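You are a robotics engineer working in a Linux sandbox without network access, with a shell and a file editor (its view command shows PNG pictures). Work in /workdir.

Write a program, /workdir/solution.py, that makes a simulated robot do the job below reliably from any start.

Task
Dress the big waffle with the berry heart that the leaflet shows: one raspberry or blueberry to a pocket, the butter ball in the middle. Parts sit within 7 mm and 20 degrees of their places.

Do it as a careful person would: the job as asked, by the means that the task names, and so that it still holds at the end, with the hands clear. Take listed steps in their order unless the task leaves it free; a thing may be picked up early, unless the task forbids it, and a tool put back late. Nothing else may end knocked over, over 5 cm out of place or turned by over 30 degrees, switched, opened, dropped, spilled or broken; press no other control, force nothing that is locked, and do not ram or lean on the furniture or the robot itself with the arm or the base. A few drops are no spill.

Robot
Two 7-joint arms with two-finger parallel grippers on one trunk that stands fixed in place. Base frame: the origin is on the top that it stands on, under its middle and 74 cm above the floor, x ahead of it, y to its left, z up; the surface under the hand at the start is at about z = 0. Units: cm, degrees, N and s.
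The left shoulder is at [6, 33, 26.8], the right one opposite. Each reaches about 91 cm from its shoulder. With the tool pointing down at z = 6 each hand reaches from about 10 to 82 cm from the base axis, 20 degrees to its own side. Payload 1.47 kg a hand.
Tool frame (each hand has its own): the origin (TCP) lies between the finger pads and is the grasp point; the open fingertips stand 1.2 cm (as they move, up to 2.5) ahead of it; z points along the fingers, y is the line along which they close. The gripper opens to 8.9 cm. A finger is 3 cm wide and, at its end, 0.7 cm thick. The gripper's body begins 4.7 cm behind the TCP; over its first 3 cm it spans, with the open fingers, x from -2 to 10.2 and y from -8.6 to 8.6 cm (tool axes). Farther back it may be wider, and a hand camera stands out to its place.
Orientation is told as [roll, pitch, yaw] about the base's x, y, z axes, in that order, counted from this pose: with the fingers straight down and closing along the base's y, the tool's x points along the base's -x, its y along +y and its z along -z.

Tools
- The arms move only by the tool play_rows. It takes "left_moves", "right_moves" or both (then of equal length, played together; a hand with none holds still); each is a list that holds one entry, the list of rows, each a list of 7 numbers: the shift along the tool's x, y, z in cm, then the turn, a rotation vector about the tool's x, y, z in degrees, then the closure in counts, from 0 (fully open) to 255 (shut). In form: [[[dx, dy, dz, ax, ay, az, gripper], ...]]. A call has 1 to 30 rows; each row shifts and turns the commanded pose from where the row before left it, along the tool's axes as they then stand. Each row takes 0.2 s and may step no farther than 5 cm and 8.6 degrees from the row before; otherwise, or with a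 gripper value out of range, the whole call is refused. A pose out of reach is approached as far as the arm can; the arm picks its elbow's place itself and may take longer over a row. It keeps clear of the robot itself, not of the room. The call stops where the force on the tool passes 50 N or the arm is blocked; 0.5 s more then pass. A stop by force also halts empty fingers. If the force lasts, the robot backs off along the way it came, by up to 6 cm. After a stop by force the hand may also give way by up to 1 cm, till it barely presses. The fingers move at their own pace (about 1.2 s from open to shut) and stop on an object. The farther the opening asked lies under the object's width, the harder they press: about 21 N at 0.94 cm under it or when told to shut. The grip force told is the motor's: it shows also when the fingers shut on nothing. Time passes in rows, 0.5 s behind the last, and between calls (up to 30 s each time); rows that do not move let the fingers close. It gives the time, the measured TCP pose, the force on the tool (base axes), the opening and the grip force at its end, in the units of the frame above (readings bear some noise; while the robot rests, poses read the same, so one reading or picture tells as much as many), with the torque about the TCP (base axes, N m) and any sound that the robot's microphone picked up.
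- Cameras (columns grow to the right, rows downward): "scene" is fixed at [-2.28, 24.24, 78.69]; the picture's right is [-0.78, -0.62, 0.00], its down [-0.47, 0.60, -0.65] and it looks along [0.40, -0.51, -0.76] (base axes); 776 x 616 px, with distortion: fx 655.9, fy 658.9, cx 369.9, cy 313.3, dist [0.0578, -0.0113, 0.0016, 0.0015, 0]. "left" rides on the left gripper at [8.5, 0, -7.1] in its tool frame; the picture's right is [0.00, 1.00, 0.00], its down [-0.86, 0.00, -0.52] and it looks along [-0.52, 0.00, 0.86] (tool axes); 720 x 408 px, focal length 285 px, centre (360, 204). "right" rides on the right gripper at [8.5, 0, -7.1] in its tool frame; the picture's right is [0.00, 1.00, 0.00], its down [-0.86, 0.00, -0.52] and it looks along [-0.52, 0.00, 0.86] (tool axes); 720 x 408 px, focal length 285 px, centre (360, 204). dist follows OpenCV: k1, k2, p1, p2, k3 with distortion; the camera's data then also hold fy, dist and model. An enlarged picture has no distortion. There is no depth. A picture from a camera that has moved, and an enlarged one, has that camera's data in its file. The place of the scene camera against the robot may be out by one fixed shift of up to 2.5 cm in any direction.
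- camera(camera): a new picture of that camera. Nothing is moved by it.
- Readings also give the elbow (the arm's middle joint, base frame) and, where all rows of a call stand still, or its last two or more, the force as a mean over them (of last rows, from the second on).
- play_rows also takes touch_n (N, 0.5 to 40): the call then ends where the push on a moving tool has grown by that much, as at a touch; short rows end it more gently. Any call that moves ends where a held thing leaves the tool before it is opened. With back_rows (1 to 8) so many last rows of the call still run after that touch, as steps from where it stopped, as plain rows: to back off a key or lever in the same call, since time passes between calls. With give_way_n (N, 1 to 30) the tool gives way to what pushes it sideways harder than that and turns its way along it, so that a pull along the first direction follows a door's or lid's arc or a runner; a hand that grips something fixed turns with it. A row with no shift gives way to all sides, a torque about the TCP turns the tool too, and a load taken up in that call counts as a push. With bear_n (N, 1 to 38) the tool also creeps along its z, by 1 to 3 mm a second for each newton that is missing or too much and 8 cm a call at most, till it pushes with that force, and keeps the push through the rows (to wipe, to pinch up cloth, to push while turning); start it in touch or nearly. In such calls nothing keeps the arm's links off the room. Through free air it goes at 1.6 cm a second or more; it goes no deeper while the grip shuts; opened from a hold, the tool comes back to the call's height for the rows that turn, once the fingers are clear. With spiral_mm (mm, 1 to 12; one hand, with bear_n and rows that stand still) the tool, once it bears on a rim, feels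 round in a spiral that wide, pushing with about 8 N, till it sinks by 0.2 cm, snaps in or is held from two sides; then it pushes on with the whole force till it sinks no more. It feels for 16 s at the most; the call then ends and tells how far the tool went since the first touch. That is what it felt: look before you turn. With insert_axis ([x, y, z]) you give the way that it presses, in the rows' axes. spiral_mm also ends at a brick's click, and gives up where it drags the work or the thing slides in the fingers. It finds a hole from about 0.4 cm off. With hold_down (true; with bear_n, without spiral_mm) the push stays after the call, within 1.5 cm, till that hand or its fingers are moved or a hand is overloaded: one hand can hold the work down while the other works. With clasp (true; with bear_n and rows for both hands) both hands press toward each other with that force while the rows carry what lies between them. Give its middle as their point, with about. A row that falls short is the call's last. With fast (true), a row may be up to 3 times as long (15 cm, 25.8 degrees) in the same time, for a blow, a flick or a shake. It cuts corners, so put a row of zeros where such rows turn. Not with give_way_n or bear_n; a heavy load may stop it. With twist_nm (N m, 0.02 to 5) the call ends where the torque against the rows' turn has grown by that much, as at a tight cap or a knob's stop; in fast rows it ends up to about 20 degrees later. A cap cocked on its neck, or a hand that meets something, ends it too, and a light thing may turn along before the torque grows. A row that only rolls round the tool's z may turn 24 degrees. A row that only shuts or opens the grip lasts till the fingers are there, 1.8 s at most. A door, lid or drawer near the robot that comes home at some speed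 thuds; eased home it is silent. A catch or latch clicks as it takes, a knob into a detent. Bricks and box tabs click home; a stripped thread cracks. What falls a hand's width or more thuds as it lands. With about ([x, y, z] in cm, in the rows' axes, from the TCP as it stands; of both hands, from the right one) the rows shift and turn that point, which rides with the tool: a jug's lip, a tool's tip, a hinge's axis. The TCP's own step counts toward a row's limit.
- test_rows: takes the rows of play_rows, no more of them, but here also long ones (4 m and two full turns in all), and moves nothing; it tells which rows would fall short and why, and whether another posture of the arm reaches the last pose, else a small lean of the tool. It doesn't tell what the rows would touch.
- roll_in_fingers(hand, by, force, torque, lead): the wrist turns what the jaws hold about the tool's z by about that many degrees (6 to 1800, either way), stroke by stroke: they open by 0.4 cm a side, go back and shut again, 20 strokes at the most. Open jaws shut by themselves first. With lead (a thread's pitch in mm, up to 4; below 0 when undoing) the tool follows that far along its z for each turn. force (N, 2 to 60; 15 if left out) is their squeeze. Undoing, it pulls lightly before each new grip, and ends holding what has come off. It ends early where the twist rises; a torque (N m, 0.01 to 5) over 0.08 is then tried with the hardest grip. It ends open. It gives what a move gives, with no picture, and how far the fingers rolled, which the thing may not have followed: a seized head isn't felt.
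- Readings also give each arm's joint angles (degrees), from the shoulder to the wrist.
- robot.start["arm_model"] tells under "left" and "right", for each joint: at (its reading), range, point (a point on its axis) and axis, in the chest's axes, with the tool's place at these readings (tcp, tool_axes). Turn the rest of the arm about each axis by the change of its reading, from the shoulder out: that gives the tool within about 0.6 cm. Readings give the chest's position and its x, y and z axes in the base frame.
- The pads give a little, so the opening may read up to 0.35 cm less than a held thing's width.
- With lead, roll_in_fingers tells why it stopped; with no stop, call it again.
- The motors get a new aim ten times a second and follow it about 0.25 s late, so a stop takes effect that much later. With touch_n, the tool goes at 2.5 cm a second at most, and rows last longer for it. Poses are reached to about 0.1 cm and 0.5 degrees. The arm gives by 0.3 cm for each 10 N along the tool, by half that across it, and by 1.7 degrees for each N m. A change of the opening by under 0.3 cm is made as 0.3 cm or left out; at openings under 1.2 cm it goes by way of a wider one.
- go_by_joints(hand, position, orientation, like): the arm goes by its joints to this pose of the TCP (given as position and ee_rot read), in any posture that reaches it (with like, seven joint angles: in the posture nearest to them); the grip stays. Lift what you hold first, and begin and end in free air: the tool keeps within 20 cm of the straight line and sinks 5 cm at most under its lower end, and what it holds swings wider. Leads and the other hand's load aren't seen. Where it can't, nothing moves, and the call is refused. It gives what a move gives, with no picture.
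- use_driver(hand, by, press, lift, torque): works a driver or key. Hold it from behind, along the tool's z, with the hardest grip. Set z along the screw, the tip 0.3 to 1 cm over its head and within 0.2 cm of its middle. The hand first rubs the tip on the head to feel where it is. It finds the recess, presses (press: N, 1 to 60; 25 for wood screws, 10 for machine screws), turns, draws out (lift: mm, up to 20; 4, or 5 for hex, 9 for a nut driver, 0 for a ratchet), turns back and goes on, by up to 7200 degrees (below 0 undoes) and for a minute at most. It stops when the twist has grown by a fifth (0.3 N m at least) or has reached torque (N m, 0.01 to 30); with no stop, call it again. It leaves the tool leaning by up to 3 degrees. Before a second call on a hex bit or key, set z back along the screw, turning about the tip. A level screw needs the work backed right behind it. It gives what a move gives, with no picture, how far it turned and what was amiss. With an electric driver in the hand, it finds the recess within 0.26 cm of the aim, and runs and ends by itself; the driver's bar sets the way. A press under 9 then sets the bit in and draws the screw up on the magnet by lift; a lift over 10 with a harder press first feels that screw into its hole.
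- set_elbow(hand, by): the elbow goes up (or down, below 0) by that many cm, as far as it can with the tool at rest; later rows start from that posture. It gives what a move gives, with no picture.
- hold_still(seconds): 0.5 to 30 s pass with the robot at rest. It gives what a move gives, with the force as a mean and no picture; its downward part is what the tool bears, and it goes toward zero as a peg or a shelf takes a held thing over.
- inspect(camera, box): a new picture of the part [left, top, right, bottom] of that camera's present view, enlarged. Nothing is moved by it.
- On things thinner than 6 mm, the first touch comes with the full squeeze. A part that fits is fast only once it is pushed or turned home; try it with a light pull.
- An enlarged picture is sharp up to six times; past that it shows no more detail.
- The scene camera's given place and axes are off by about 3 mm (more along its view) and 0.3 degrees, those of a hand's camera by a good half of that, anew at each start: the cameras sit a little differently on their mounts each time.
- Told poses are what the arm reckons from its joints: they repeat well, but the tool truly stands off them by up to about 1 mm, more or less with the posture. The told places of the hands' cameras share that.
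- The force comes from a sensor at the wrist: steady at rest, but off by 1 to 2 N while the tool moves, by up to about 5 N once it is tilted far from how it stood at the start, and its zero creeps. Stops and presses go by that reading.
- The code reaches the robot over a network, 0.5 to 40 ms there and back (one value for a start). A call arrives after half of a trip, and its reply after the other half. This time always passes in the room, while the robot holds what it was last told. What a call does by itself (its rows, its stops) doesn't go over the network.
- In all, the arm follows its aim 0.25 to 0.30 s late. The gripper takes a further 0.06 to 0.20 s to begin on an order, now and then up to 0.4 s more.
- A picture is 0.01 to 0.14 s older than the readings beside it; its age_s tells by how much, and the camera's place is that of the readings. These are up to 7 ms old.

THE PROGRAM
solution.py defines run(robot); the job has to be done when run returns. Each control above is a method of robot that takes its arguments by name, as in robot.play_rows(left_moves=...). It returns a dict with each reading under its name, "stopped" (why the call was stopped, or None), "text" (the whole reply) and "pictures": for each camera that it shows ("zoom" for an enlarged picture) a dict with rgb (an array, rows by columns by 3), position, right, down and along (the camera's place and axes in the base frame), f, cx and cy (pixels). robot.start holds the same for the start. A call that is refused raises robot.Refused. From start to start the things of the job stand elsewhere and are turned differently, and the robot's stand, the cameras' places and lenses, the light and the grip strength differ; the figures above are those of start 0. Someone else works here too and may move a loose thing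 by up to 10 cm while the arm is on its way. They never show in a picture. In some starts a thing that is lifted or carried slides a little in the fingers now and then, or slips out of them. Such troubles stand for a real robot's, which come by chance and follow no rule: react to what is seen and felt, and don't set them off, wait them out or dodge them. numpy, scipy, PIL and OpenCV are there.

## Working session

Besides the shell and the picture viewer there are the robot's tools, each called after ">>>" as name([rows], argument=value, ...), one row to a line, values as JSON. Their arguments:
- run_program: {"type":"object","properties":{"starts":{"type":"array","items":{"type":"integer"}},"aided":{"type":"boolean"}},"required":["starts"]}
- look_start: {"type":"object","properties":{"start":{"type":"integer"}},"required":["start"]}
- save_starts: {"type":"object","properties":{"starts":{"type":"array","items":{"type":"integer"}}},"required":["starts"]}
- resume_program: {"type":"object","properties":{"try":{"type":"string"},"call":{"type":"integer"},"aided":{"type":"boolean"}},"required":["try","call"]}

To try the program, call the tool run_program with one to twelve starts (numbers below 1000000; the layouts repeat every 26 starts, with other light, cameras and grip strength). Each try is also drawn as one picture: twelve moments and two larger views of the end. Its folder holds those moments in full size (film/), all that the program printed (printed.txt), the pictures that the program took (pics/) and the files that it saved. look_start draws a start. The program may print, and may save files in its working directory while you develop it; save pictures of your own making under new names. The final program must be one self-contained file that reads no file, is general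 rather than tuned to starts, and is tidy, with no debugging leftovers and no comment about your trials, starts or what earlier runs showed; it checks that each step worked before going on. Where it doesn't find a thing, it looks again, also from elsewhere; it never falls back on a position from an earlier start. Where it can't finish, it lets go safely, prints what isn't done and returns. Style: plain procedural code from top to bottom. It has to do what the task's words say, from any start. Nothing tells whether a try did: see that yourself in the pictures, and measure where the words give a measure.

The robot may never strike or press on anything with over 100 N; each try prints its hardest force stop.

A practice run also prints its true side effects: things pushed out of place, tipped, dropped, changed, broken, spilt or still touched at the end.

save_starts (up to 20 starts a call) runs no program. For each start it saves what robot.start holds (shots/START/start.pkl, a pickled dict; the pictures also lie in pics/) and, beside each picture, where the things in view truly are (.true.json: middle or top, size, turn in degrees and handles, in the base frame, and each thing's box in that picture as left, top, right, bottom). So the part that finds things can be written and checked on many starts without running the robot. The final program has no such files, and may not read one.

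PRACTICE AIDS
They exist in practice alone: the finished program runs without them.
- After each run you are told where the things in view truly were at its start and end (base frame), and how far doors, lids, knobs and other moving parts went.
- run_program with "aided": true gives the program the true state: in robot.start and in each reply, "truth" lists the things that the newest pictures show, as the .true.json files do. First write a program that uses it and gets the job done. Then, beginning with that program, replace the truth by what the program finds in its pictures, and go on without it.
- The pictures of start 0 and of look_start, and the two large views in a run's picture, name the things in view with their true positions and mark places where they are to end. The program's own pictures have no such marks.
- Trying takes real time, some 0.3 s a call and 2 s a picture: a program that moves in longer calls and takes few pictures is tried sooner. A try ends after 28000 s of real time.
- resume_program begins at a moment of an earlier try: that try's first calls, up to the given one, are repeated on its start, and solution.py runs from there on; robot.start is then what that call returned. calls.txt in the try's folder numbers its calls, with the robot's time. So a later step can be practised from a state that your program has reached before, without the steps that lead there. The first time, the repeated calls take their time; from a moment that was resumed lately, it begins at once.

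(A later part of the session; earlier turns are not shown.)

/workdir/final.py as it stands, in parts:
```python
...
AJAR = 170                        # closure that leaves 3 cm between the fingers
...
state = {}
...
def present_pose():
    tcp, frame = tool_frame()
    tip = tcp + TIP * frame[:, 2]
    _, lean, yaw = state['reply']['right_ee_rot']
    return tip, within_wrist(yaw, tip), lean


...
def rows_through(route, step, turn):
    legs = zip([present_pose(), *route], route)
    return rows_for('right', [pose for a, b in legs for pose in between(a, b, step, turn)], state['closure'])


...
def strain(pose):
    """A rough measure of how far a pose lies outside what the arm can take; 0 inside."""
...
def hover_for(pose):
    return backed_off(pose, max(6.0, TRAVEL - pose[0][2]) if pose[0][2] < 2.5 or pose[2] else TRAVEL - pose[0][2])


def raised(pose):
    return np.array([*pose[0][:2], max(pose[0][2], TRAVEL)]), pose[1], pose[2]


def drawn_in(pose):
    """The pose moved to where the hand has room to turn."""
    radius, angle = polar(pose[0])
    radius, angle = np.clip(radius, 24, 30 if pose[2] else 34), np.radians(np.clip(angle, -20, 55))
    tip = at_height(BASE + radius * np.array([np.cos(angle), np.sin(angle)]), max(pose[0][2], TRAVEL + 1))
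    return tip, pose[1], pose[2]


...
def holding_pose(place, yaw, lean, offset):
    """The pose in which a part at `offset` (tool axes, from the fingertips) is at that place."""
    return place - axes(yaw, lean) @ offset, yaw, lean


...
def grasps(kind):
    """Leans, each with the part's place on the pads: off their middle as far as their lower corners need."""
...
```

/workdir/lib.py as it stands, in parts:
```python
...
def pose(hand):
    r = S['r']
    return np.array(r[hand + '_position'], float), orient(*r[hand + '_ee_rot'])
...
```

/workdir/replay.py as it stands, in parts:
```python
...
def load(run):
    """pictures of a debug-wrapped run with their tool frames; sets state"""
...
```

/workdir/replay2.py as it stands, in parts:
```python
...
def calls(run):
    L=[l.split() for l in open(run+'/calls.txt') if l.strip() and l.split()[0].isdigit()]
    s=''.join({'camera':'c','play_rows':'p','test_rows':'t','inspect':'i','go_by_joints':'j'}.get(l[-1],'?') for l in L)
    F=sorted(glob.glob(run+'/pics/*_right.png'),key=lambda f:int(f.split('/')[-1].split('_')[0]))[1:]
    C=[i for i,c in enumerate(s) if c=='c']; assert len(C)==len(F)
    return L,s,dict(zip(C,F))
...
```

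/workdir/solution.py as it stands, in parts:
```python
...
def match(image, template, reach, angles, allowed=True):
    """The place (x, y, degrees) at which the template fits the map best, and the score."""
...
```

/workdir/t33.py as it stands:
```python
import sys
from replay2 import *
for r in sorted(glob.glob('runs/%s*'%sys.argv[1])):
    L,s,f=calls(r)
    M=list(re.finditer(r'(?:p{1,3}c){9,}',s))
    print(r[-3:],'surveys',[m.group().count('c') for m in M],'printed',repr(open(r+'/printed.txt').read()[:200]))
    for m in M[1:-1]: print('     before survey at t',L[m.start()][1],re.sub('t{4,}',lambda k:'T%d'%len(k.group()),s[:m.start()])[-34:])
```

View /workdir/v/m1.png

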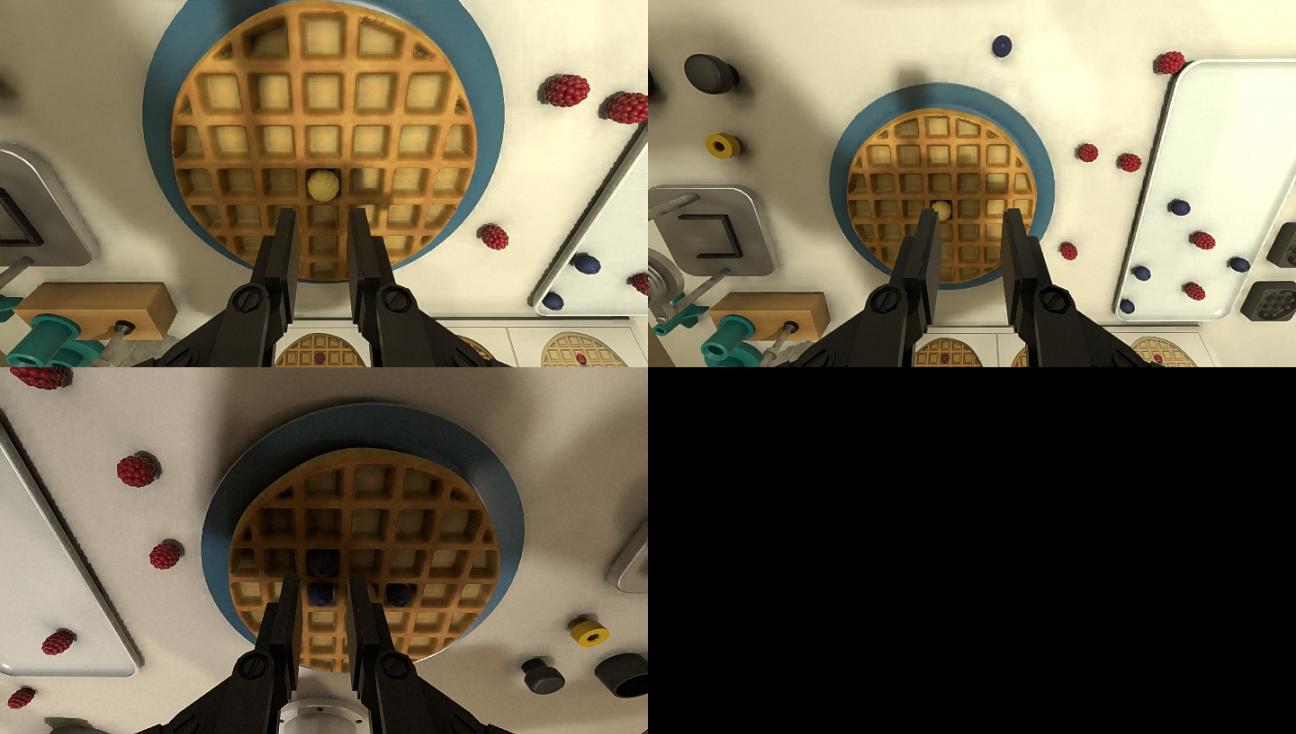

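```bash
cd /workdir; python3 - <<'E'
import glob,json,re,numpy as np
for n in range(26):
    T={}
    for f in glob.glob('shots/%d/pics/*.true.json'%n):
        J=json.load(open(f)); J=J if isinstance(J,list) else J.get('things',J)
        for t in J:
            if t['name'] in ('raspberry','blueberry','butter ball'):
                c=t.get('centre') or t.get('middle'); T[tuple(c)]=t['name']
    far=[(k[:2],v[:4]) for k,v in T.items() if k[1]>6 and k[0]<22]
    if far or len(T)<16: print(n,len(T),far)
for r in sorted(glob.glob('runs/0*')):
    n=int(r.split('start')[1])
    if n%26==18 and int(r[5:8])>=30:
        L=[l.split() for l in open(r+'/calls.txt') if l.strip() and l.split()[0].isdigit()]
        s=''.join({'camera':'c','play_rows':'p','test_rows':'t','inspect':'i','go_by_joints':'j'}.get(l[-1],'?') for l in L)
        print(r,len(s),[len(m) for m in re.findall('t{8,}',s)])
        try: print('   ',[l[:90] for l in open(r+'/log.txt') if re.search(r'PICK blueberry \[\s*(9|10)\.',l)])
        except Exception: pass
E
cat probe_route.py | head -60
```

```text
1 15 []
4 15 []
6 15 []
7 15 []
9 14 []
11 15 []
13 15 [((12.4, 6.2), 'rasp')]
16 16 [((17.4, 10.7), 'rasp')]
17 16 [((9.7, 9.3), 'rasp'), ((13.8, 8.4), 'rasp')]
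18 16 [((8.7, 8.7), 'rasp'), ((9.9, 18.7), 'blue'), ((19.0, 9.4), 'rasp')]
23 15 []
runs/050_start226 695 [265]
    ['t=192 PICK blueberry [ 9.86 18.71  0.75] -> True [-0.63 -0.   -0.17] gf 2.4 open 1.57 test']
runs/068_start304 688 [10, 223]
runs/070_start356 753 [10, 259, 8]
runs/071_start356 756 [10, 259, 8]
    ['t=204 PICK blueberry [ 9.95 18.69  0.75] -> True [ 0.51 -0.   -0.17] gf 2.1 open 1.56 test']

np.set_printoptions(suppress=True, precision=2, linewidth=200)
def run(robot):
    state.update(reply=robot.hold_still(seconds=0.5), closure=AJAR, mount=np.zeros(6))
    print(present_pose(), state['reply']['right_joint angles'])
    at = np.array([14.85, -30.85, 0.75]) if state['reply']['clock'] < 100 else np.array([2.06, -11.7, 1.0])
    part = {'kind': 'blueberry' if at[2] < 0.9 else 'raspberry', 'at': at, 'axis': UP}
    world = {'waffle': np.array([30.85, -36, 0]), 'tray': np.array([32.8, -7.2, 0.5]), 'leaflet': np.array([50, -23, 0.]), 'clutter': np.zeros((0, 3)), 'parts': [part]}
    for yaw, lean, offset in grasp_choices(world, part)[:14]:
        grasp = holding_pose(at, yaw, lean, offset)
        start, goal = present_pose(), hover_for(grasp)
        level = [(drawn_in(pose)[0], pose[1], 0.0) for pose in (start, goal)]
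        route = [raised(start), drawn_in(start), *level, drawn_in(goal), raised(goal), goal, grasp]
        counts = np.cumsum([len(between(a, b, 14, 45)) for a, b in zip([start, *route], route)])
        text = robot.test_rows(right_moves=[rows_through(route, 14, 45)])['text']
        print('yaw %.0f lean %.0f' % (yaw, lean), offset, 'strain %.2f' % strain(grasp), counts, text.split('\n')[0][:260])
```

```bash
cd /workdir; python3 - <<'E'
from replay2 import *
L,s,f=calls('runs/070_start356')
m=re.search('t{100,}',s); print(L[m.start()-1],L[m.start()])
E
cat > probe_far.py <<'E'

np.set_printoptions(suppress=True, precision=2, linewidth=200)
def run(robot):
    import re, collections
    state.update(reply=robot.hold_still(seconds=0.5), closure=AJAR, mount=np.zeros(6))
    print(present_pose(), state['reply']['right_joint angles'], state['reply']['left_position'], state['reply']['left_elbow'])
    out = []
    for at in ([9.9, 18.7, 0.75], [8, 14, 0.75], [13, 20, 0.75]):
        at = np.array(at)
        for lean, offset in grasps('blueberry'):
            if lean not in (0, -24, 30) or (lean == 0 and offset[0]): continue
            line = []
            for yaw in range(-45, 300, 30):
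                grasp = holding_pose(at, yaw, lean, offset)
                start, goal = present_pose(), hover_for(grasp)
                level = [(drawn_in(pose)[0], pose[1], 0.0) for pose in (start, goal)]
                route = [raised(start), drawn_in(start), *level, drawn_in(goal), raised(goal), goal, grasp]
                rows = rows_through(route, 6, 25)[:30]
                text = robot.test_rows(right_moves=[rows])['text']
                out.append('%s lean %d yaw %d rows %d strain %.1f: %s' % (at, lean, yaw, len(rows), strain(grasp), text))
    open('far.txt', 'w').write('\n'.join(o.replace('\n', ' ') for o in out))
E
cat final.py probe_far.py > solution.py
```

```text
['147', '181.1', 's', 'go_by_joints'] ['148', '181.1', 's', 'test_rows']
```

>>> resume_program(try="070_start356", call=147)

```text
start 356: the program ran to its end; ended at 183 s after 109 calls; force stops 0; side effects: none; picture: runs/072_start356/film.png
truly, at the start (base frame, cm): raspberry middle [50.5, -9.2, 1.0], turned 90.0 degrees; raspberry middle [49.7, 4.6, 1.4], turned -84.0 degrees; raspberry middle [15.5, -7.7, 1.0], turned -179.0 degrees; blueberry middle [38.0, 10.7, 1.2], turned 109.0 degrees; raspberry middle [17.0, -13.9, 1.0], turned 138.0 degrees; blueberry middle [39.4, -3.9, 0.8], turned -91.0 degrees; raspberry middle [8.7, 8.7, 1.0], turned -152.0 degrees; raspberry middle [23.1, -3.7, 1.0], turned -70.0 degrees; blueberry middle [28.5, 7.6, 1.2], turned 11.0 degrees; butter ball middle [46.2, 12.5, 1.3], turned 148.0 degrees; blueberry middle [9.9, 18.7, 0.8], turned 34.0 degrees; raspberry middle [29.5, -5.7, 1.0], turned 19.0 degrees; raspberry middle [43.4, -4.9, 1.0], turned 116.0 degrees; blueberry middle [30.5, 11.4, 1.2], turned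 68.0 degrees; raspberry middle [19.0, 9.4, 1.0], turned -25.0 degrees; raspberry middle [49.9, -0.7, 1.0], turned -5.0 degrees
truly, at the end (base frame, cm): raspberry middle [50.5, -9.2, 1.0], turned 90.0 degrees; raspberry middle [49.7, 4.6, 1.4], turned -84.0 degrees; raspberry middle [15.5, -7.7, 1.0], turned -179.0 degrees; blueberry middle [38.0, 10.7, 1.2], turned 109.0 degrees; raspberry middle [17.0, -13.9, 1.0], turned 138.0 degrees; blueberry middle [35.9, -18.2, 3.2], turned 26.0 degrees; raspberry middle [8.7, 8.7, 1.0], turned -152.0 degrees; raspberry middle [23.1, -3.7, 1.0], turned -70.0 degrees; blueberry middle [35.9, -23.6, 3.2], turned 125.0 degrees; butter ball middle [35.9, -21.0, 3.3], turned 170.0 degrees; blueberry middle [9.9, 18.7, 0.8], turned 34.0 degrees; raspberry middle [29.5, -5.7, 1.0], turned 19.0 degrees; raspberry middle [43.4, -4.9, 1.0], turned 116.0 degrees; blueberry middle [38.7, -18.2, 3.2], turned 99.0 degrees; raspberry middle [19.0, 9.4, 1.0], turned -25.0 degrees; raspberry middle [49.9, -0.7, 1.0], turned -5.0 degrees
(array([ 28.59, -19.8 ,  15.91]), np.float64(29.19999999999999), -0.8) [-75.4, 21.9, 120.0, 134.9, 157.3, -57.8, 29.6] [46.01, 42.0, 37.42] [4.11, 36.39, 56.27]
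```

```bash
cd /workdir; cp bak2/final_v2.py solution.py; head -3 runs/072_start356/far.txt | cut -c1-520; python3 - <<'E'
import re
cur=None
for l in open('runs/072_start356/far.txt'):
    m=re.match(r'(\[.*?\]) lean (\S+) yaw (\S+) rows (\d+) strain (\S+): (.*)',l)
    at,lean,yaw,n,st,t=m.groups()
    if (at,lean)!=cur: print('\n',at,lean,end=': '); cur=(at,lean)
    if 'every row is in reach' in t: print(yaw+':OK',end=' | '); continue
    k=re.search(r'\(row (\d+): ([^;(]*)',t)
    print('%s:%s/%s %s'%(yaw,k.group(1),n,k.group(2)[:24].strip()) if k else yaw+':'+t[:40],end=' | ')
E
```

```text
[ 9.9  18.7   0.75] lean 0 yaw -45 rows 17 strain 1.6: right hand would fall short: row 13, 14, 15, 16, 17 (row 13: the arm would meet the other arm; short by 2.0 cm and 0.0 degrees; no clear posture reaches the last pose from here; it does with the tool turned by [11.0, 11.0, 0.0] degrees about the base axes)
[ 9.9  18.7   0.75] lean 0 yaw -15 rows 17 strain 0.0: right hand would fall short: row 13, 14, 15, 16, 17 (row 13: the arm would meet the other arm; short by 2.1 cm and 0.0 degrees; another posture of the arm reaches the last pose)
[ 9.9  18.7   0.75] lean 0 yaw 15 rows 17 strain 0.0: right hand would fall short: row 13, 14, 15, 16, 17 (row 13: the arm would meet the other arm; short by 2.0 cm and 0.0 degrees; another posture of the arm reaches the last pose)

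 [ 9.9  18.7   0.75] 0: -45:13/17 the arm would meet the o | -15:13/17 the arm would meet the o | 15:13/17 the arm would meet the o | 45:13/17 the arm would meet the o | 75:13/17 the arm would meet the o | 105:13/17 the arm would meet the o | 135:14/18 the arm would meet the o | 165:15/19 the arm would meet the o | 195:16/20 the arm would meet the o | 225:17/21 the arm would meet the o | 255:19/23 the arm would meet the o | 285:20/24 the arm would meet the o | 
 [ 9.9  18.7   0.75] -24: -45:12/18 the arm would meet the o | -15:11/17 the arm would meet the o | 15:13/17 the arm would meet the o | 45:15/16 the arm would meet the o | 75:OK | 105:OK | 135:OK | 165:OK | 195:20/20 the arm would meet the o | 225:18/22 joint 5, 6 at its end | 255:19/24 joint 6, 7 at its end | 285:19/25 the arm would meet the o | 
 [ 9.9  18.7   0.75] 30: -45:OK | -15:OK | 15:14/17 joint 6 at its end | 45:13/18 joint 6 at its end | 75:12/18 joint 6 at its end | 105:12/19 the arm would meet the o | 135:13/20 the arm would meet the o | 165:13/21 the arm would meet the r | 195:15/22 the arm would meet the r | 225:17/22 the arm would meet the r | 255:21/24 the arm would meet the r | 285:OK | 
 [ 8.   14.    0.75] 0: -45:13/16 the arm would meet the o | -15:13/16 the arm would meet the o | 15:13/16 the arm would meet the o | 45:13/16 the arm would meet the o | 75:13/16 the arm would meet the o | 105:13/16 the arm would meet the o | 135:14/17 the arm would meet the o | 165:15/18 the arm would meet the o | 195:16/19 the arm would meet the o | 225:17/20 the arm would meet the o | 255:19/22 the arm would meet the o | 285:20/23 the arm would meet the o | 
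 [ 8.   14.    0.75] -24: -45:11/17 the arm would meet the o | -15:11/16 the arm would meet the o | 15:12/16 the arm would meet the r | 45:12/16 the arm would meet the r | 75:12/15 the arm would meet the r | 105:OK | 135:OK | 165:OK | 195:20/20 the arm would meet the o | 225:18/21 the arm would meet the o | 255:18/23 the arm would meet the o | 285:18/24 the arm would meet the o | 
 [ 8.   14.    0.75] 30: -45:OK | -15:OK | 15:OK | 45:13/17 joint 5, 6 at its end | 75:12/17 joint 5, 6 at its end | 105:12/18 the arm would meet the o | 135:13/19 the arm would meet the o | 165:12/20 the arm would meet the r | 195:14/21 the arm would meet the r | 225:17/22 the arm would meet the r | 255:20/23 the arm would meet the r | 285:OK | 
 [13.   20.    0.75] 0: -45:13/17 the arm would meet the o | -15:13/17 the arm would meet the o | 15:13/17 the arm would meet the o | 45:13/17 the arm would meet the o | 75:13/17 the arm would meet the o | 105:13/17 the arm would meet the o | 135:14/18 the arm would meet the o | 165:15/19 the arm would meet the o | 195:16/20 the arm would meet the o | 225:17/21 the arm would meet the o | 255:19/23 the arm would meet the o | 285:20/24 the arm would meet the o | 
 [13.   20.    0.75] -24: -45:12/18 the arm would meet the o | -15:11/17 the arm would meet the o | 15:12/16 the arm would meet the o | 45:15/16 the arm would meet the o | 75:OK | 105:OK | 135:OK | 165:OK | 195:17/20 joint 6 at its end | 225:17/21 joint 6 at its end | 255:19/24 joint 6, 7 at its end | 285:19/25 the arm would meet the o | 
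 [13.   20.    0.75] 30: -45:OK | -15:OK | 15:13/17 joint 6 at its end | 45:12/17 joint 6 at its end | 75:12/18 joint 6 at its end | 105:12/19 the arm would meet the o | 135:13/20 the arm would meet the o | 165:15/21 the arm would meet the o | 195:17/21 the arm would meet the r | 225:17/22 the arm would meet the r | 255:21/24 the arm would meet the r | 285:OK | 
```

```bash
cd /workdir; cmp solution.py bak2/final_v2.py && cmp solution.py runs/070_start338/solution.py && echo "final file in place"
```

```text
final file in place
```

>>> run_program(starts=[342,343,344,346,347,348,349,353,357,358,359,361])

```text
start 342: the program ran to its end; ended at 564 s after 434 calls; force stops 0; side effects: none; picture: runs/073_start342/film.png
truly, at the start (base frame, cm): raspberry middle [44.0, -6.4, 1.4], turned -88.0 degrees; raspberry middle [33.4, -23.9, 1.0], turned -3.0 degrees; raspberry middle [20.7, -33.0, 1.0], turned 71.0 degrees; blueberry middle [40.0, -24.8, 0.8], turned 134.0 degrees; raspberry middle [14.4, -13.3, 1.0], turned 117.0 degrees; blueberry middle [48.2, -6.1, 1.2], turned 112.0 degrees; raspberry middle [39.4, -14.9, 1.4], turned 56.0 degrees; raspberry middle [39.0, -11.0, 1.4], turned -170.0 degrees; butter ball middle [46.5, -12.7, 1.3], turned 111.0 degrees; blueberry middle [46.8, -18.1, 1.2], turned -92.0 degrees; raspberry middle [50.6, -26.8, 1.0], turned 4.0 degrees; raspberry middle [24.5, -23.9, 1.0], turned -159.0 degrees; blueberry middle [19.5, -38.2, 0.8], turned 89.0 degrees; raspberry middle [51.3, -15.0, 1.4], turned 117.0 degrees; raspberry middle [45.9, -24.7, 1.0], turned -93.0 degrees; big waffle middle [35.8, -41.0, 1.9], turned -90.0 degrees
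truly, at the end (base frame, cm): raspberry middle [33.2, -43.7, 3.4], turned 180.0 degrees; raspberry middle [41.3, -43.7, 3.4], turned 28.0 degrees; raspberry middle [38.6, -35.7, 3.4], turned 26.0 degrees; blueberry middle [38.5, -38.3, 3.2], turned -16.0 degrees; raspberry middle [41.3, -38.3, 3.4], turned -35.0 degrees; blueberry middle [33.1, -41.0, 3.2], turned 22.0 degrees; raspberry middle [38.5, -46.5, 3.4], turned -17.0 degrees; raspberry middle [35.7, -35.6, 3.4], turned -142.0 degrees; blueberry middle [35.8, -38.3, 3.2], turned -130.0 degrees; butter ball middle [35.8, -41.1, 3.3], turned 143.0 degrees; blueberry middle [38.5, -43.6, 3.2], turned -180.0 degrees; raspberry middle [33.1, -38.3, 3.4], turned 19.0 degrees; raspberry middle [38.6, -40.9, 3.4], turned -130.0 degrees; blueberry middle [35.8, -43.7, 3.2], turned 78.0 degrees; raspberry middle [30.5, -41.0, 3.4], turned 114.0 degrees; raspberry middle [35.9, -46.4, 3.4], turned -64.0 degrees

start 343: the program ran to its end; ended at 533 s after 410 calls; force stops 0; side effects: none; picture: runs/073_start343/film.png
truly, at the start (base frame, cm): raspberry middle [36.8, -26.0, 1.0], turned -150.0 degrees; raspberry middle [18.1, -28.4, 1.0], turned 24.0 degrees; raspberry middle [21.3, -10.3, 1.0], turned 65.0 degrees; blueberry middle [27.1, -23.1, 0.8], turned 114.0 degrees; raspberry middle [41.2, -8.7, 1.4], turned 14.0 degrees; blueberry middle [51.9, -23.7, 0.8], turned -162.0 degrees; raspberry middle [45.5, -9.2, 1.4], turned -107.0 degrees; raspberry middle [17.9, -17.5, 1.0], turned -31.0 degrees; blueberry middle [47.5, -25.6, 0.8], turned 166.0 degrees; butter ball middle [39.6, -21.5, 0.9], turned 17.0 degrees; blueberry middle [12.4, -17.5, 0.8], turned -79.0 degrees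; raspberry middle [33.5, -21.7, 1.0], turned -33.0 degrees; raspberry middle [50.7, -16.3, 1.4], turned -7.0 degrees; blueberry middle [46.2, -15.1, 1.2], turned 95.0 degrees; raspberry middle [8.0, -15.9, 1.0], turned -97.0 degrees; raspberry middle [29.3, -7.2, 1.4], turned -115.0 degrees
truly, at the end (base frame, cm): raspberry middle [35.9, -35.7, 3.4], turned -136.0 degrees; raspberry middle [38.4, -35.6, 3.4], turned 152.0 degrees; raspberry middle [41.1, -43.8, 3.4], turned -114.0 degrees; blueberry middle [35.7, -43.6, 3.2], turned -126.0 degrees; raspberry middle [33.1, -38.3, 3.4], turned -48.0 degrees; blueberry middle [33.1, -40.9, 3.2], turned -143.0 degrees; raspberry middle [33.2, -43.7, 3.4], turned -73.0 degrees; raspberry middle [41.2, -38.3, 3.4], turned -180.0 degrees; blueberry middle [38.6, -38.3, 3.2], turned -165.0 degrees; butter ball middle [35.8, -41.0, 3.3], turned 22.0 degrees; blueberry middle [35.9, -38.3, 3.2], turned 42.0 degrees; raspberry middle [38.6, -46.4, 3.4], turned -32.0 degrees; raspberry middle [30.5, -41.0, 3.4], turned -5.0 degrees; blueberry middle [38.6, -43.6, 3.2], turned 124.0 degrees; raspberry middle [38.6, -40.9, 3.4], turned -70.0 degrees; raspberry middle [35.8, -46.4, 3.4], turned -26.0 degrees

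start 344: the program ran to its end; ended at 660 s after 526 calls; force stops 0; side effects: none; picture: runs/073_start344/film.png
truly, at the start (base frame, cm): raspberry middle [29.8, -21.7, 1.0], turned 175.0 degrees; raspberry middle [28.0, -25.4, 1.0], turned 100.0 degrees; raspberry middle [51.4, -1.5, 1.0], turned -147.0 degrees; blueberry middle [9.9, -10.5, 0.8], turned -154.0 degrees; raspberry middle [32.4, -26.1, 1.0], turned -90.0 degrees; blueberry middle [15.9, -29.6, 0.8], turned -110.0 degrees; raspberry middle [46.9, -5.9, 1.4], turned -75.0 degrees; raspberry middle [13.9, -21.4, 1.0], turned -110.0 degrees; butter ball middle [23.2, -22.7, 0.9], turned 65.0 degrees; blueberry middle [40.0, -9.4, 1.2], turned 107.0 degrees; raspberry middle [45.5, -14.4, 1.4], turned -85.0 degrees; raspberry middle [29.8, -8.5, 1.4], turned 116.0 degrees; blueberry middle [43.3, -5.9, 1.2], turned 178.0 degrees; raspberry middle [23.8, -16.7, 1.4], turned -173.0 degrees; raspberry middle [46.2, -36.2, 1.0], turned -56.0 degrees; mini mould middle [45.3, 0.4, 0.7], turned -90.0 degrees
truly, at the end (base frame, cm): raspberry middle [36.2, -43.7, 3.4], turned -96.0 degrees; raspberry middle [33.6, -41.0, 3.4], turned 137.0 degrees; raspberry middle [25.5, -41.0, 3.4], turned -111.0 degrees; blueberry middle [30.8, -38.3, 3.2], turned -53.0 degrees; raspberry middle [33.5, -35.6, 3.4], turned 17.0 degrees; blueberry middle [30.9, -43.7, 3.2], turned -176.0 degrees; raspberry middle [28.2, -43.7, 3.4], turned -45.0 degrees; raspberry middle [33.6, -46.4, 3.4], turned -173.0 degrees; blueberry middle [33.5, -38.3, 3.2], turned -103.0 degrees; butter ball middle [30.9, -41.0, 3.3], turned 66.0 degrees; blueberry middle [33.6, -43.7, 3.2], turned 139.0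 degrees; raspberry middle [28.1, -38.3, 3.4], turned -85.0 degrees; raspberry middle [30.9, -35.6, 3.4], turned 144.0 degrees; blueberry middle [28.1, -41.0, 3.2], turned 86.0 degrees; raspberry middle [36.2, -38.2, 3.4], turned 81.0 degrees; raspberry middle [30.8, -46.3, 3.4], turned -39.0 degrees

start 346: the program ran to its end; ended at 542 s after 424 calls; force stops 0; side effects: none; picture: runs/073_start346/film.png
truly, at the start (base frame, cm): raspberry middle [34.1, -18.0, 1.0], turned -65.0 degrees; raspberry middle [3.1, -15.6, 1.0], turned 102.0 degrees; raspberry middle [16.6, -19.0, 1.0], turned 58.0 degrees; blueberry middle [26.7, -12.7, 1.2], turned 62.0 degrees; raspberry middle [28.5, -21.2, 1.0], turned -177.0 degrees; blueberry middle [11.7, -5.4, 0.8], turned 35.0 degrees; raspberry middle [46.4, -31.6, 1.0], turned 24.0 degrees; raspberry middle [19.2, -7.3, 1.4], turned -84.0 degrees; blueberry middle [10.6, -25.0, 0.8], turned -143.0 degrees; butter ball middle [43.6, -8.7, 1.3], turned 167.0 degrees; blueberry middle [35.2, -0.8, 1.2], turned -170.0 degrees; raspberry middle [18.7, -12.4, 1.4], turned 27.0 degrees; raspberry middle [37.9, -13.3, 1.4], turned -168.0 degrees; blueberry middle [44.3, -3.5, 1.2], turned -56.0 degrees; raspberry middle [23.3, -8.7, 1.4], turned -120.0 degrees; raspberry middle [12.4, -14.8, 1.0], turned -57.0 degrees
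truly, at the end (base frame, cm): raspberry middle [28.1, -33.3, 3.4], turned -126.0 degrees; raspberry middle [36.2, -33.2, 3.4], turned -64.0 degrees; raspberry middle [33.6, -36.0, 3.4], turned 87.0 degrees; blueberry middle [30.8, -38.7, 3.2], turned -121.0 degrees; raspberry middle [33.5, -41.4, 3.4], turned 153.0 degrees; blueberry middle [30.9, -33.3, 3.2], turned 110.0 degrees; raspberry middle [25.4, -36.0, 3.4], turned 36.0 degrees; raspberry middle [30.8, -30.6, 3.4], turned 96.0 degrees; blueberry middle [33.6, -33.3, 3.2], turned -72.0 degrees; butter ball middle [30.9, -36.0, 3.3], turned -163.0 degrees; blueberry middle [33.5, -38.7, 3.2], turned -78.0 degrees; raspberry middle [33.4, -30.7, 3.4], turned -34.0 degrees; raspberry middle [28.0, -38.7, 3.4], turned -77.0 degrees; blueberry middle [28.0, -36.0, 3.2], turned 152.0 degrees; raspberry middle [30.9, -41.4, 3.4], turned -90.0 degrees; raspberry middle [36.1, -38.7, 3.4], turned 151.0 degrees

start 347: the program ran to its end; ended at 574 s after 482 calls; force stops 0; side effects: none; picture: runs/073_start347/film.png
truly, at the start (base frame, cm): raspberry middle [21.7, -18.4, 1.0], turned -155.0 degrees; raspberry middle [36.3, -21.0, 1.0], turned 131.0 degrees; raspberry middle [1.5, -21.8, 1.0], turned 100.0 degrees; blueberry middle [10.9, -10.9, 0.8], turned -6.0 degrees; raspberry middle [31.6, -20.6, 1.0], turned -159.0 degrees; blueberry middle [44.8, -2.2, 1.2], turned -86.0 degrees; raspberry middle [24.2, -10.3, 1.4], turned -127.0 degrees; raspberry middle [46.9, -6.1, 1.4], turned -18.0 degrees; blueberry middle [37.0, -4.8, 1.2], turned -26.0 degrees; butter ball middle [46.1, -18.6, 0.9], turned 149.0 degrees; blueberry middle [41.3, -17.3, 0.8], turned 103.0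 degrees; raspberry middle [31.7, -7.1, 1.4], turned 122.0 degrees; raspberry middle [41.6, -10.2, 1.4], turned -34.0 degrees; raspberry middle [7.6, -19.8, 1.0], turned -98.0 degrees; raspberry middle [33.4, -12.7, 1.4], turned -176.0 degrees; plunger middle [46.5, -54.8, 8.9], turned 0.0 degrees
truly, at the end (base frame, cm): raspberry middle [33.6, -36.1, 3.4], turned -126.0 degrees; raspberry middle [33.5, -41.5, 3.4], turned 70.0 degrees; raspberry middle [30.9, -30.7, 3.4], turned 137.0 degrees; blueberry middle [30.7, -33.2, 3.2], turned 96.0 degrees; raspberry middle [36.3, -33.3, 3.4], turned -131.0 degrees; blueberry middle [28.0, -36.0, 3.2], turned 0.0 degrees; raspberry middle [36.3, -38.7, 3.4], turned -99.0 degrees; raspberry middle [25.6, -36.0, 3.4], turned -19.0 degrees; blueberry middle [33.6, -38.7, 3.2], turned -1.0 degrees; butter ball middle [30.9, -35.9, 3.3], turned 162.0 degrees; blueberry middle [33.5, -33.3, 3.2], turned -168.0 degrees; raspberry middle [28.2, -33.3, 3.4], turned 151.0 degrees; raspberry middle [28.1, -38.8, 3.4], turned -2.0 degrees; blueberry middle [30.8, -38.6, 3.2], turned 41.0 degrees; raspberry middle [33.5, -30.7, 3.4], turned 151.0 degrees; raspberry middle [30.9, -41.3, 3.4], turned -85.0 degrees

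start 348: the program ran to its end; ended at 516 s after 425 calls; force stops 0; side effects: none; picture: runs/073_start348/film.png
truly, at the start (base frame, cm): raspberry middle [50.2, -31.2, 1.0], turned 173.0 degrees; raspberry middle [48.4, -14.2, 1.4], turned 30.0 degrees; raspberry middle [42.1, -26.3, 1.0], turned 29.0 degrees; blueberry middle [35.0, -25.0, 0.8], turned 3.0 degrees; raspberry middle [24.7, -23.1, 1.0], turned 148.0 degrees; blueberry middle [40.2, -12.5, 1.2], turned 11.0 degrees; raspberry middle [28.8, -6.1, 1.4], turned -176.0 degrees; raspberry middle [35.5, -6.2, 1.4], turned -148.0 degrees; blueberry middle [50.1, -26.8, 0.8], turned -107.0 degrees; butter ball middle [41.4, -5.9, 1.3], turned 0.0 degrees; blueberry middle [29.5, -26.2, 0.8], turned -144.0 degrees; raspberry middle [23.8, -8.4, 1.4], turned -54.0 degrees; raspberry middle [10.5, -23.8, 1.0], turned -165.0 degrees; blueberry middle [21.4, -12.5, 0.8], turned -148.0 degrees; raspberry middle [35.3, -11.8, 1.4], turned 62.0 degrees; raspberry middle [19.9, -30.9, 1.0], turned 42.0 degrees
truly, at the end (base frame, cm): raspberry middle [33.2, -43.7, 3.4], turned -157.0 degrees; raspberry middle [30.5, -41.0, 3.4], turned 62.0 degrees; raspberry middle [35.9, -46.4, 3.4], turned 59.0 degrees; blueberry middle [38.6, -38.3, 3.2], turned 37.0 degrees; raspberry middle [38.6, -41.0, 3.4], turned 91.0 degrees; blueberry middle [38.6, -43.7, 3.2], turned 36.0 degrees; raspberry middle [38.5, -46.3, 3.4], turned -176.0 degrees; raspberry middle [33.2, -38.3, 3.4], turned 121.0 degrees; blueberry middle [33.1, -41.0, 3.2], turned -72.0 degrees; butter ball middle [35.7, -41.1, 3.3], turned -3.0 degrees; blueberry middle [35.8, -38.3, 3.2], turned 158.0 degrees;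 raspberry middle [38.5, -35.4, 3.4], turned 35.0 degrees; raspberry middle [41.2, -38.3, 3.4], turned -116.0 degrees; blueberry middle [35.8, -43.6, 3.2], turned -55.0 degrees; raspberry middle [35.9, -35.6, 3.4], turned 92.0 degrees; raspberry middle [41.3, -43.7, 3.4], turned 71.0 degrees

start 349: the program ran to its end; ended at 575 s after 487 calls; force stops 0; side effects: none; picture: runs/073_start349/film.png
truly, at the start (base frame, cm): raspberry middle [25.5, -6.1, 1.4], turned -11.0 degrees; raspberry middle [39.1, -6.4, 1.4], turned -116.0 degrees; raspberry middle [40.3, -2.7, 1.4], turned -2.0 degrees; blueberry middle [26.6, -1.5, 1.2], turned 93.0 degrees; blueberry middle [44.9, -2.7, 1.2], turned -54.0 degrees; raspberry middle [14.7, -24.1, 1.0], turned 4.0 degrees; raspberry middle [9.2, -20.4, 1.0], turned -98.0 degrees; blueberry middle [36.6, -21.2, 0.8], turned 80.0 degrees; butter ball middle [40.4, -12.7, 1.3], turned -100.0 degrees; blueberry middle [14.9, -30.8, 0.8], turned 30.0 degrees; raspberry middle [19.8, -3.0, 1.4], turned 39.0 degrees; raspberry middle [0.4, -16.2, 1.0], turned -41.0 degrees; blueberry middle [29.4, -17.9, 0.8], turned -1.0 degrees; raspberry middle [46.5, -25.7, 1.0], turned 26.0 degrees; raspberry middle [40.7, -18.9, 1.0], turned -89.0 degrees; plunger middle [46.5, -54.8, 8.9], turned 0.0 degrees
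truly, at the end (base frame, cm): raspberry middle [30.9, -30.6, 3.4], turned 19.0 degrees; raspberry middle [28.2, -38.6, 3.4], turned -85.0 degrees; raspberry middle [25.4, -36.1, 3.4], turned 179.0 degrees; blueberry middle [33.6, -38.7, 3.2], turned 179.0 degrees; raspberry middle [33.5, -30.5, 3.4], turned -171.0 degrees; blueberry middle [28.1, -36.0, 3.2], turned -36.0 degrees; raspberry middle [36.1, -38.7, 3.4], turned -142.0 degrees; raspberry middle [36.1, -33.3, 3.4], turned 118.0 degrees; blueberry middle [30.8, -38.6, 3.2], turned -162.0 degrees; butter ball middle [30.9, -36.0, 3.3], turned -98.0 degrees; blueberry middle [33.6, -33.2, 3.2], turned 145.0 degrees; raspberry middle [33.5, -41.4, 3.4], turned -37.0 degrees; raspberry middle [33.6, -36.0, 3.4], turned -40.0 degrees; blueberry middle [30.9, -33.2, 3.2], turned 122.0 degrees; raspberry middle [28.2, -33.2, 3.4], turned -51.0 degrees; raspberry middle [30.9, -41.4, 3.4], turned -60.0 degrees

start 353: the program ran to its end; ended at 591 s after 487 calls; force stops 0; side effects: none; picture: runs/073_start353/film.png
truly, at the start (base frame, cm): raspberry middle [30.8, -13.4, 1.4], turned 141.0 degrees; raspberry middle [34.0, -20.6, 1.0], turned 162.0 degrees; raspberry middle [20.1, -30.9, 1.0], turned -99.0 degrees; blueberry middle [47.5, -7.3, 1.2], turned -125.0 degrees; raspberry middle [52.1, -16.6, 1.4], turned -19.0 degrees; blueberry middle [27.0, -12.4, 1.2], turned -35.0 degrees; raspberry middle [17.3, -35.6, 1.0], turned -12.0 degrees; raspberry middle [34.4, -7.5, 1.4], turned -165.0 degrees; blueberry middle [49.7, -22.7, 0.8], turned 4.0 degrees; butter ball middle [12.7, -15.0, 0.9], turned -147.0 degrees; blueberry middle [50.8, -12.0, 1.2], turned -8.0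 degrees; raspberry middle [40.9, -25.4, 1.0], turned -137.0 degrees; raspberry middle [36.3, -25.5, 1.0], turned -142.0 degrees; blueberry middle [46.6, -26.7, 0.8], turned 91.0 degrees; raspberry middle [19.3, -1.2, 1.0], turned 134.0 degrees; raspberry middle [37.5, -11.5, 1.4], turned 64.0 degrees
truly, at the end (base frame, cm): raspberry middle [38.6, -46.3, 3.4], turned -99.0 degrees; raspberry middle [41.3, -43.7, 3.4], turned -108.0 degrees; raspberry middle [38.6, -40.9, 3.4], turned -70.0 degrees; blueberry middle [38.7, -43.7, 3.2], turned -125.0 degrees; raspberry middle [30.5, -41.0, 3.4], turned 178.0 degrees; blueberry middle [35.8, -38.4, 3.2], turned -92.0 degrees; raspberry middle [41.3, -38.3, 3.4], turned -22.0 degrees; raspberry middle [33.2, -43.8, 3.4], turned -89.0 degrees; blueberry middle [38.5, -38.3, 3.2], turned 37.0 degrees; butter ball middle [35.8, -41.0, 3.3], turned 166.0 degrees; blueberry middle [33.1, -41.0, 3.2], turned -7.0 degrees; raspberry middle [35.9, -46.3, 3.4], turned -108.0 degrees; raspberry middle [38.5, -35.7, 3.4], turned 161.0 degrees; blueberry middle [35.9, -43.7, 3.2], turned 29.0 degrees; raspberry middle [35.9, -35.5, 3.4], turned 135.0 degrees; raspberry middle [33.2, -38.3, 3.4], turned 94.0 degrees

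start 357: the program ran to its end; ended at 563 s after 575 calls; force stops 0; side effects: none; picture: runs/073_start357/film.png
truly, at the start (base frame, cm): raspberry middle [45.1, -10.0, 1.4], turned -146.0 degrees; raspberry middle [11.6, -23.9, 1.0], turned 67.0 degrees; raspberry middle [44.9, -21.4, 1.0], turned 152.0 degrees; blueberry middle [31.2, -16.2, 1.2], turned -58.0 degrees; raspberry middle [15.6, -14.5, 1.0], turned -12.0 degrees; blueberry middle [25.5, -20.4, 0.8], turned -149.0 degrees; raspberry middle [49.0, -16.5, 1.4], turned -22.0 degrees; raspberry middle [49.5, -10.3, 1.4], turned 6.0 degrees; blueberry middle [47.2, -26.7, 0.8], turned 66.0 degrees; butter ball middle [40.5, -20.7, 0.9], turned -168.0 degrees; blueberry middle [40.8, -15.4, 1.2], turned 48.0 degrees; raspberry middle [7.5, -21.2, 1.0], turned -83.0 degrees; raspberry middle [22.6, -24.9, 1.0], turned 25.0 degrees; blueberry middle [50.3, -33.3, 0.8], turned 82.0 degrees; raspberry middle [21.1, -17.5, 1.0], turned 178.0 degrees; raspberry middle [35.9, -23.4, 1.0], turned 20.0 degrees
truly, at the end (base frame, cm): raspberry middle [33.2, -38.3, 3.4], turned 154.0 degrees; raspberry middle [38.6, -35.5, 3.4], turned -148.0 degrees; raspberry middle [35.8, -46.4, 3.4], turned 63.0 degrees; blueberry middle [35.8, -43.7, 3.2], turned -131.0 degrees; raspberry middle [41.2, -38.3, 3.4], turned 17.0 degrees; blueberry middle [35.9, -38.3, 3.2], turned 30.0 degrees; raspberry middle [33.2, -43.7, 3.4], turned 69.0 degrees; raspberry middle [30.5, -41.0, 3.4], turned 36.0 degrees; blueberry middle [38.6, -43.7, 3.2], turned 97.0 degrees; butter ball middle [35.9, -41.0, 3.3], turned -168.0 degrees; blueberry middle [38.6, -38.2, 3.2], turned 75.0 degrees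; raspberry middle [35.9, -35.5, 3.4], turned 64.0 degrees; raspberry middle [38.5, -41.0, 3.4], turned 55.0 degrees; blueberry middle [33.2, -41.0, 3.2], turned 110.0 degrees; raspberry middle [41.2, -43.7, 3.4], turned -1.0 degrees; raspberry middle [38.6, -46.4, 3.4], turned -40.0 degrees

start 358: the program ran to its end; ended at 623 s after 506 calls; force stops 0; side effects: heart blueberry broken; picture: runs/073_start358/film.png
truly, at the start (base frame, cm): raspberry middle [41.5, -9.2, 1.4], turned -71.0 degrees; raspberry middle [34.7, -24.6, 1.0], turned 164.0 degrees; raspberry middle [51.3, -22.1, 1.0], turned -43.0 degrees; blueberry middle [21.9, -20.8, 0.8], turned 25.0 degrees; raspberry middle [27.6, -9.2, 1.4], turned 97.0 degrees; blueberry middle [36.7, -8.5, 1.2], turned -8.0 degrees; raspberry middle [30.6, -26.4, 1.0], turned -178.0 degrees; raspberry middle [51.6, -26.6, 1.0], turned 3.0 degrees; blueberry middle [48.6, -10.4, 1.2], turned -15.0 degrees; butter ball middle [49.6, -6.6, 1.3], turned -24.0 degrees; blueberry middle [14.0, -13.8, 0.8], turned 25.0 degrees; raspberry middle [18.4, -14.1, 1.0], turned 177.0 degrees; raspberry middle [34.9, -16.3, 1.4], turned -12.0 degrees; blueberry middle [38.6, -22.1, 0.8], turned 11.0 degrees; raspberry middle [26.1, -13.0, 1.4], turned -172.0 degrees; raspberry middle [44.4, -14.7, 1.4], turned 152.0 degrees
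truly, at the end (base frame, cm): raspberry middle [33.1, -38.3, 3.4], turned -38.0 degrees; raspberry middle [38.4, -35.6, 3.4], turned 103.0 degrees; raspberry middle [30.4, -41.0, 3.4], turned -41.0 degrees; blueberry middle [35.8, -38.3, 3.2], turned -90.0 degrees; raspberry middle [38.5, -46.4, 3.4], turned -144.0 degrees; blueberry middle [38.6, -38.3, 3.2], turned 24.0 degrees; raspberry middle [38.6, -41.0, 3.4], turned -164.0 degrees; raspberry middle [33.2, -43.7, 3.4], turned 109.0 degrees; blueberry middle [38.5, -43.7, 3.2], turned 14.0 degrees; butter ball middle [35.8, -41.0, 3.3], turned -22.0 degrees; blueberry middle [33.0, -41.0, 3.2], turned 129.0 degrees; raspberry middle [41.3, -43.7, 3.4], turned 53.0 degrees; raspberry middle [35.8, -35.6, 3.4], turned -11.0 degrees; blueberry middle [35.9, -43.7, 3.2], turned -165.0 degrees; raspberry middle [41.3, -38.3, 3.4], turned -144.0 degrees; raspberry middle [35.8, -46.5, 3.4], turned 179.0 degrees

start 359: the program ran to its end; ended at 650 s after 542 calls; force stops 0; side effects: none; picture: runs/073_start359/film.png
truly, at the start (base frame, cm): raspberry middle [34.0, -11.5, 1.4], turned -32.0 degrees; raspberry middle [7.2, -21.3, 1.0], turned -70.0 degrees; raspberry middle [51.4, -17.1, 1.4], turned 125.0 degrees; blueberry middle [51.2, -35.6, 0.8], turned 43.0 degrees; raspberry middle [36.5, -25.2, 1.0], turned 20.0 degrees; blueberry middle [46.8, -6.6, 1.2], turned 13.0 degrees; raspberry middle [21.0, -13.1, 1.0], turned -155.0 degrees; raspberry middle [15.5, -12.3, 1.0], turned -71.0 degrees; blueberry middle [15.2, -5.7, 0.8], turned 1.0 degrees; butter ball middle [41.4, -16.3, 1.3], turned -96.0 degrees; blueberry middle [45.7, -14.2, 1.2], turned -46.0 degrees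; raspberry middle [51.5, -25.4, 1.0], turned -120.0 degrees; raspberry middle [12.5, -20.5, 1.0], turned 106.0 degrees; blueberry middle [27.2, -24.2, 0.8], turned -105.0 degrees; raspberry middle [18.0, -36.7, 1.0], turned 60.0 degrees; raspberry middle [19.8, -28.5, 1.0], turned -99.0 degrees
truly, at the end (base frame, cm): raspberry middle [33.2, -38.3, 3.4], turned 1.0 degrees; raspberry middle [38.6, -35.6, 3.4], turned -53.0 degrees; raspberry middle [30.5, -40.9, 3.4], turned 155.0 degrees; blueberry middle [38.5, -43.7, 3.2], turned 71.0 degrees; raspberry middle [35.9, -35.6, 3.4], turned 49.0 degrees; blueberry middle [33.2, -41.1, 3.2], turned -73.0 degrees; raspberry middle [41.2, -38.3, 3.4], turned 26.0 degrees; raspberry middle [38.6, -41.0, 3.4], turned -39.0 degrees; blueberry middle [35.9, -43.7, 3.2], turned 90.0 degrees; butter ball middle [35.9, -41.1, 3.3], turned -98.0 degrees; blueberry middle [38.6, -38.2, 3.2], turned -15.0 degrees; raspberry middle [33.1, -43.7, 3.4], turned -109.0 degrees; raspberry middle [35.9, -46.4, 3.4], turned 94.0 degrees; blueberry middle [35.8, -38.3, 3.2], turned 18.0 degrees; raspberry middle [38.5, -46.3, 3.4], turned -162.0 degrees; raspberry middle [41.3, -43.7, 3.4], turned 114.0 degrees

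start 361: the program ran to its end; ended at 526 s after 416 calls; force stops 0; side effects: none; picture: runs/073_start361/film.png
truly, at the start (base frame, cm): raspberry middle [4.4, -9.6, 1.0], turned -75.0 degrees; raspberry middle [50.4, -7.3, 1.4], turned 78.0 degrees; blueberry middle [13.0, -9.8, 0.8], turned -44.0 degrees; raspberry middle [39.9, -18.5, 1.0], turned 4.0 degrees; blueberry middle [32.7, -9.6, 1.2], turned 22.0 degrees; raspberry middle [15.3, -16.7, 1.0], turned -71.0 degrees; raspberry middle [45.5, -3.1, 1.4], turned -120.0 degrees; blueberry middle [41.8, -12.0, 1.2], turned 151.0 degrees; butter ball middle [34.8, -20.8, 0.9], turned 41.0 degrees; blueberry middle [51.1, -19.9, 0.8], turned -75.0 degrees; raspberry middle [45.8, -11.7, 1.4], turned 75.0 degrees; raspberry middle [51.8, -12.9, 1.4], turned -172.0 degrees; blueberry middle [45.5, -21.1, 0.8], turned -130.0 degrees; raspberry middle [30.5, -20.5, 1.0], turned -27.0 degrees; plunger middle [51.5, -54.8, 8.9], turned 0.0 degrees; fruit dish middle [37.8, -7.1, 0.6], turned -90.0 degrees
truly, at the end (base frame, cm): raspberry middle [41.3, -38.7, 3.4], turned -62.0 degrees; raspberry middle [38.6, -35.9, 3.4], turned -19.0 degrees; raspberry middle [30.5, -36.0, 3.4], turned 75.0 degrees; blueberry middle [35.9, -33.4, 3.2], turned -122.0 degrees; raspberry middle [35.8, -30.6, 3.4], turned 37.0 degrees; blueberry middle [35.8, -38.8, 3.2], turned -39.0 degrees; raspberry middle [41.3, -33.4, 3.4], turned -39.0 degrees; raspberry middle [33.2, -33.4, 3.4], turned 180.0 degrees; blueberry middle [38.4, -38.6, 3.2], turned 44.0 degrees; butter ball middle [35.9, -36.1, 3.3], turned 84.0 degrees; blueberry middle [33.0, -36.0, 3.2], turned 118.0 degrees; raspberry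 middle [35.9, -41.4, 3.4], turned 165.0 degrees; raspberry middle [33.0, -38.7, 3.4], turned -157.0 degrees; blueberry middle [38.5, -33.3, 3.2], turned -104.0 degrees; raspberry middle [38.5, -30.5, 3.4], turned 90.0 degrees; raspberry middle [38.6, -41.3, 3.4], turned -173.0 degrees
```

```bash
cd /workdir; cmp solution.py bak2/final_v2.py && echo "final v2 in place"; python3 t33.py 073; python3 - <<'E'
from replay2 import *
L,s,f=calls('runs/073_start358')
for i in range(0,260,100): print(L[i][0],L[i][1],s[i:i+100])
E
```

```text
final v2 in place
342 surveys [9, 9] printed ''
343 surveys [9, 9] printed ''
344 surveys [9, 9, 9] printed ''
     before survey at t 313.3 ppppcttpctppppppppppppppptpcppppjj
346 surveys [9, 9] printed ''
347 surveys [16, 9] printed ''
348 surveys [9, 9] printed ''
349 surveys [9, 9] printed ''
353 surveys [9, 9, 9] printed ''
     before survey at t 80.4 pcpcT4ppctppppppppppppppptpcppppjj
357 surveys [9, 9] printed ''
358 surveys [9, 9, 9] printed ''
     before survey at t 175.2 ppppppppptpctpppppppppppppppppppjj
359 surveys [9, 9, 9] printed ''
     before survey at t 175.2 pppppcttpctppppppppppppppptpcppppj
361 surveys [9, 9] printed ''
1 4.0 pjjjjjjjppcpcpcpcpcpcpcpcpcttppctpppppptpcipppppcttpctpppppptpcipppppcttpctppppppppppppppptpctpppppp
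101 134.9 ppppppppptpctpppppppppppppppppppjjppcpcpcpcpcpcpcpcpcttppctpppppptpcipppppcttpctpppppptpcipppppcttpc
201 259.8 tpppppptpcipppppcttpctpppppptpcipppppcttttttppctpppppptppppppcttttttttttpctpppppptpcipppppcttpctpppp
```

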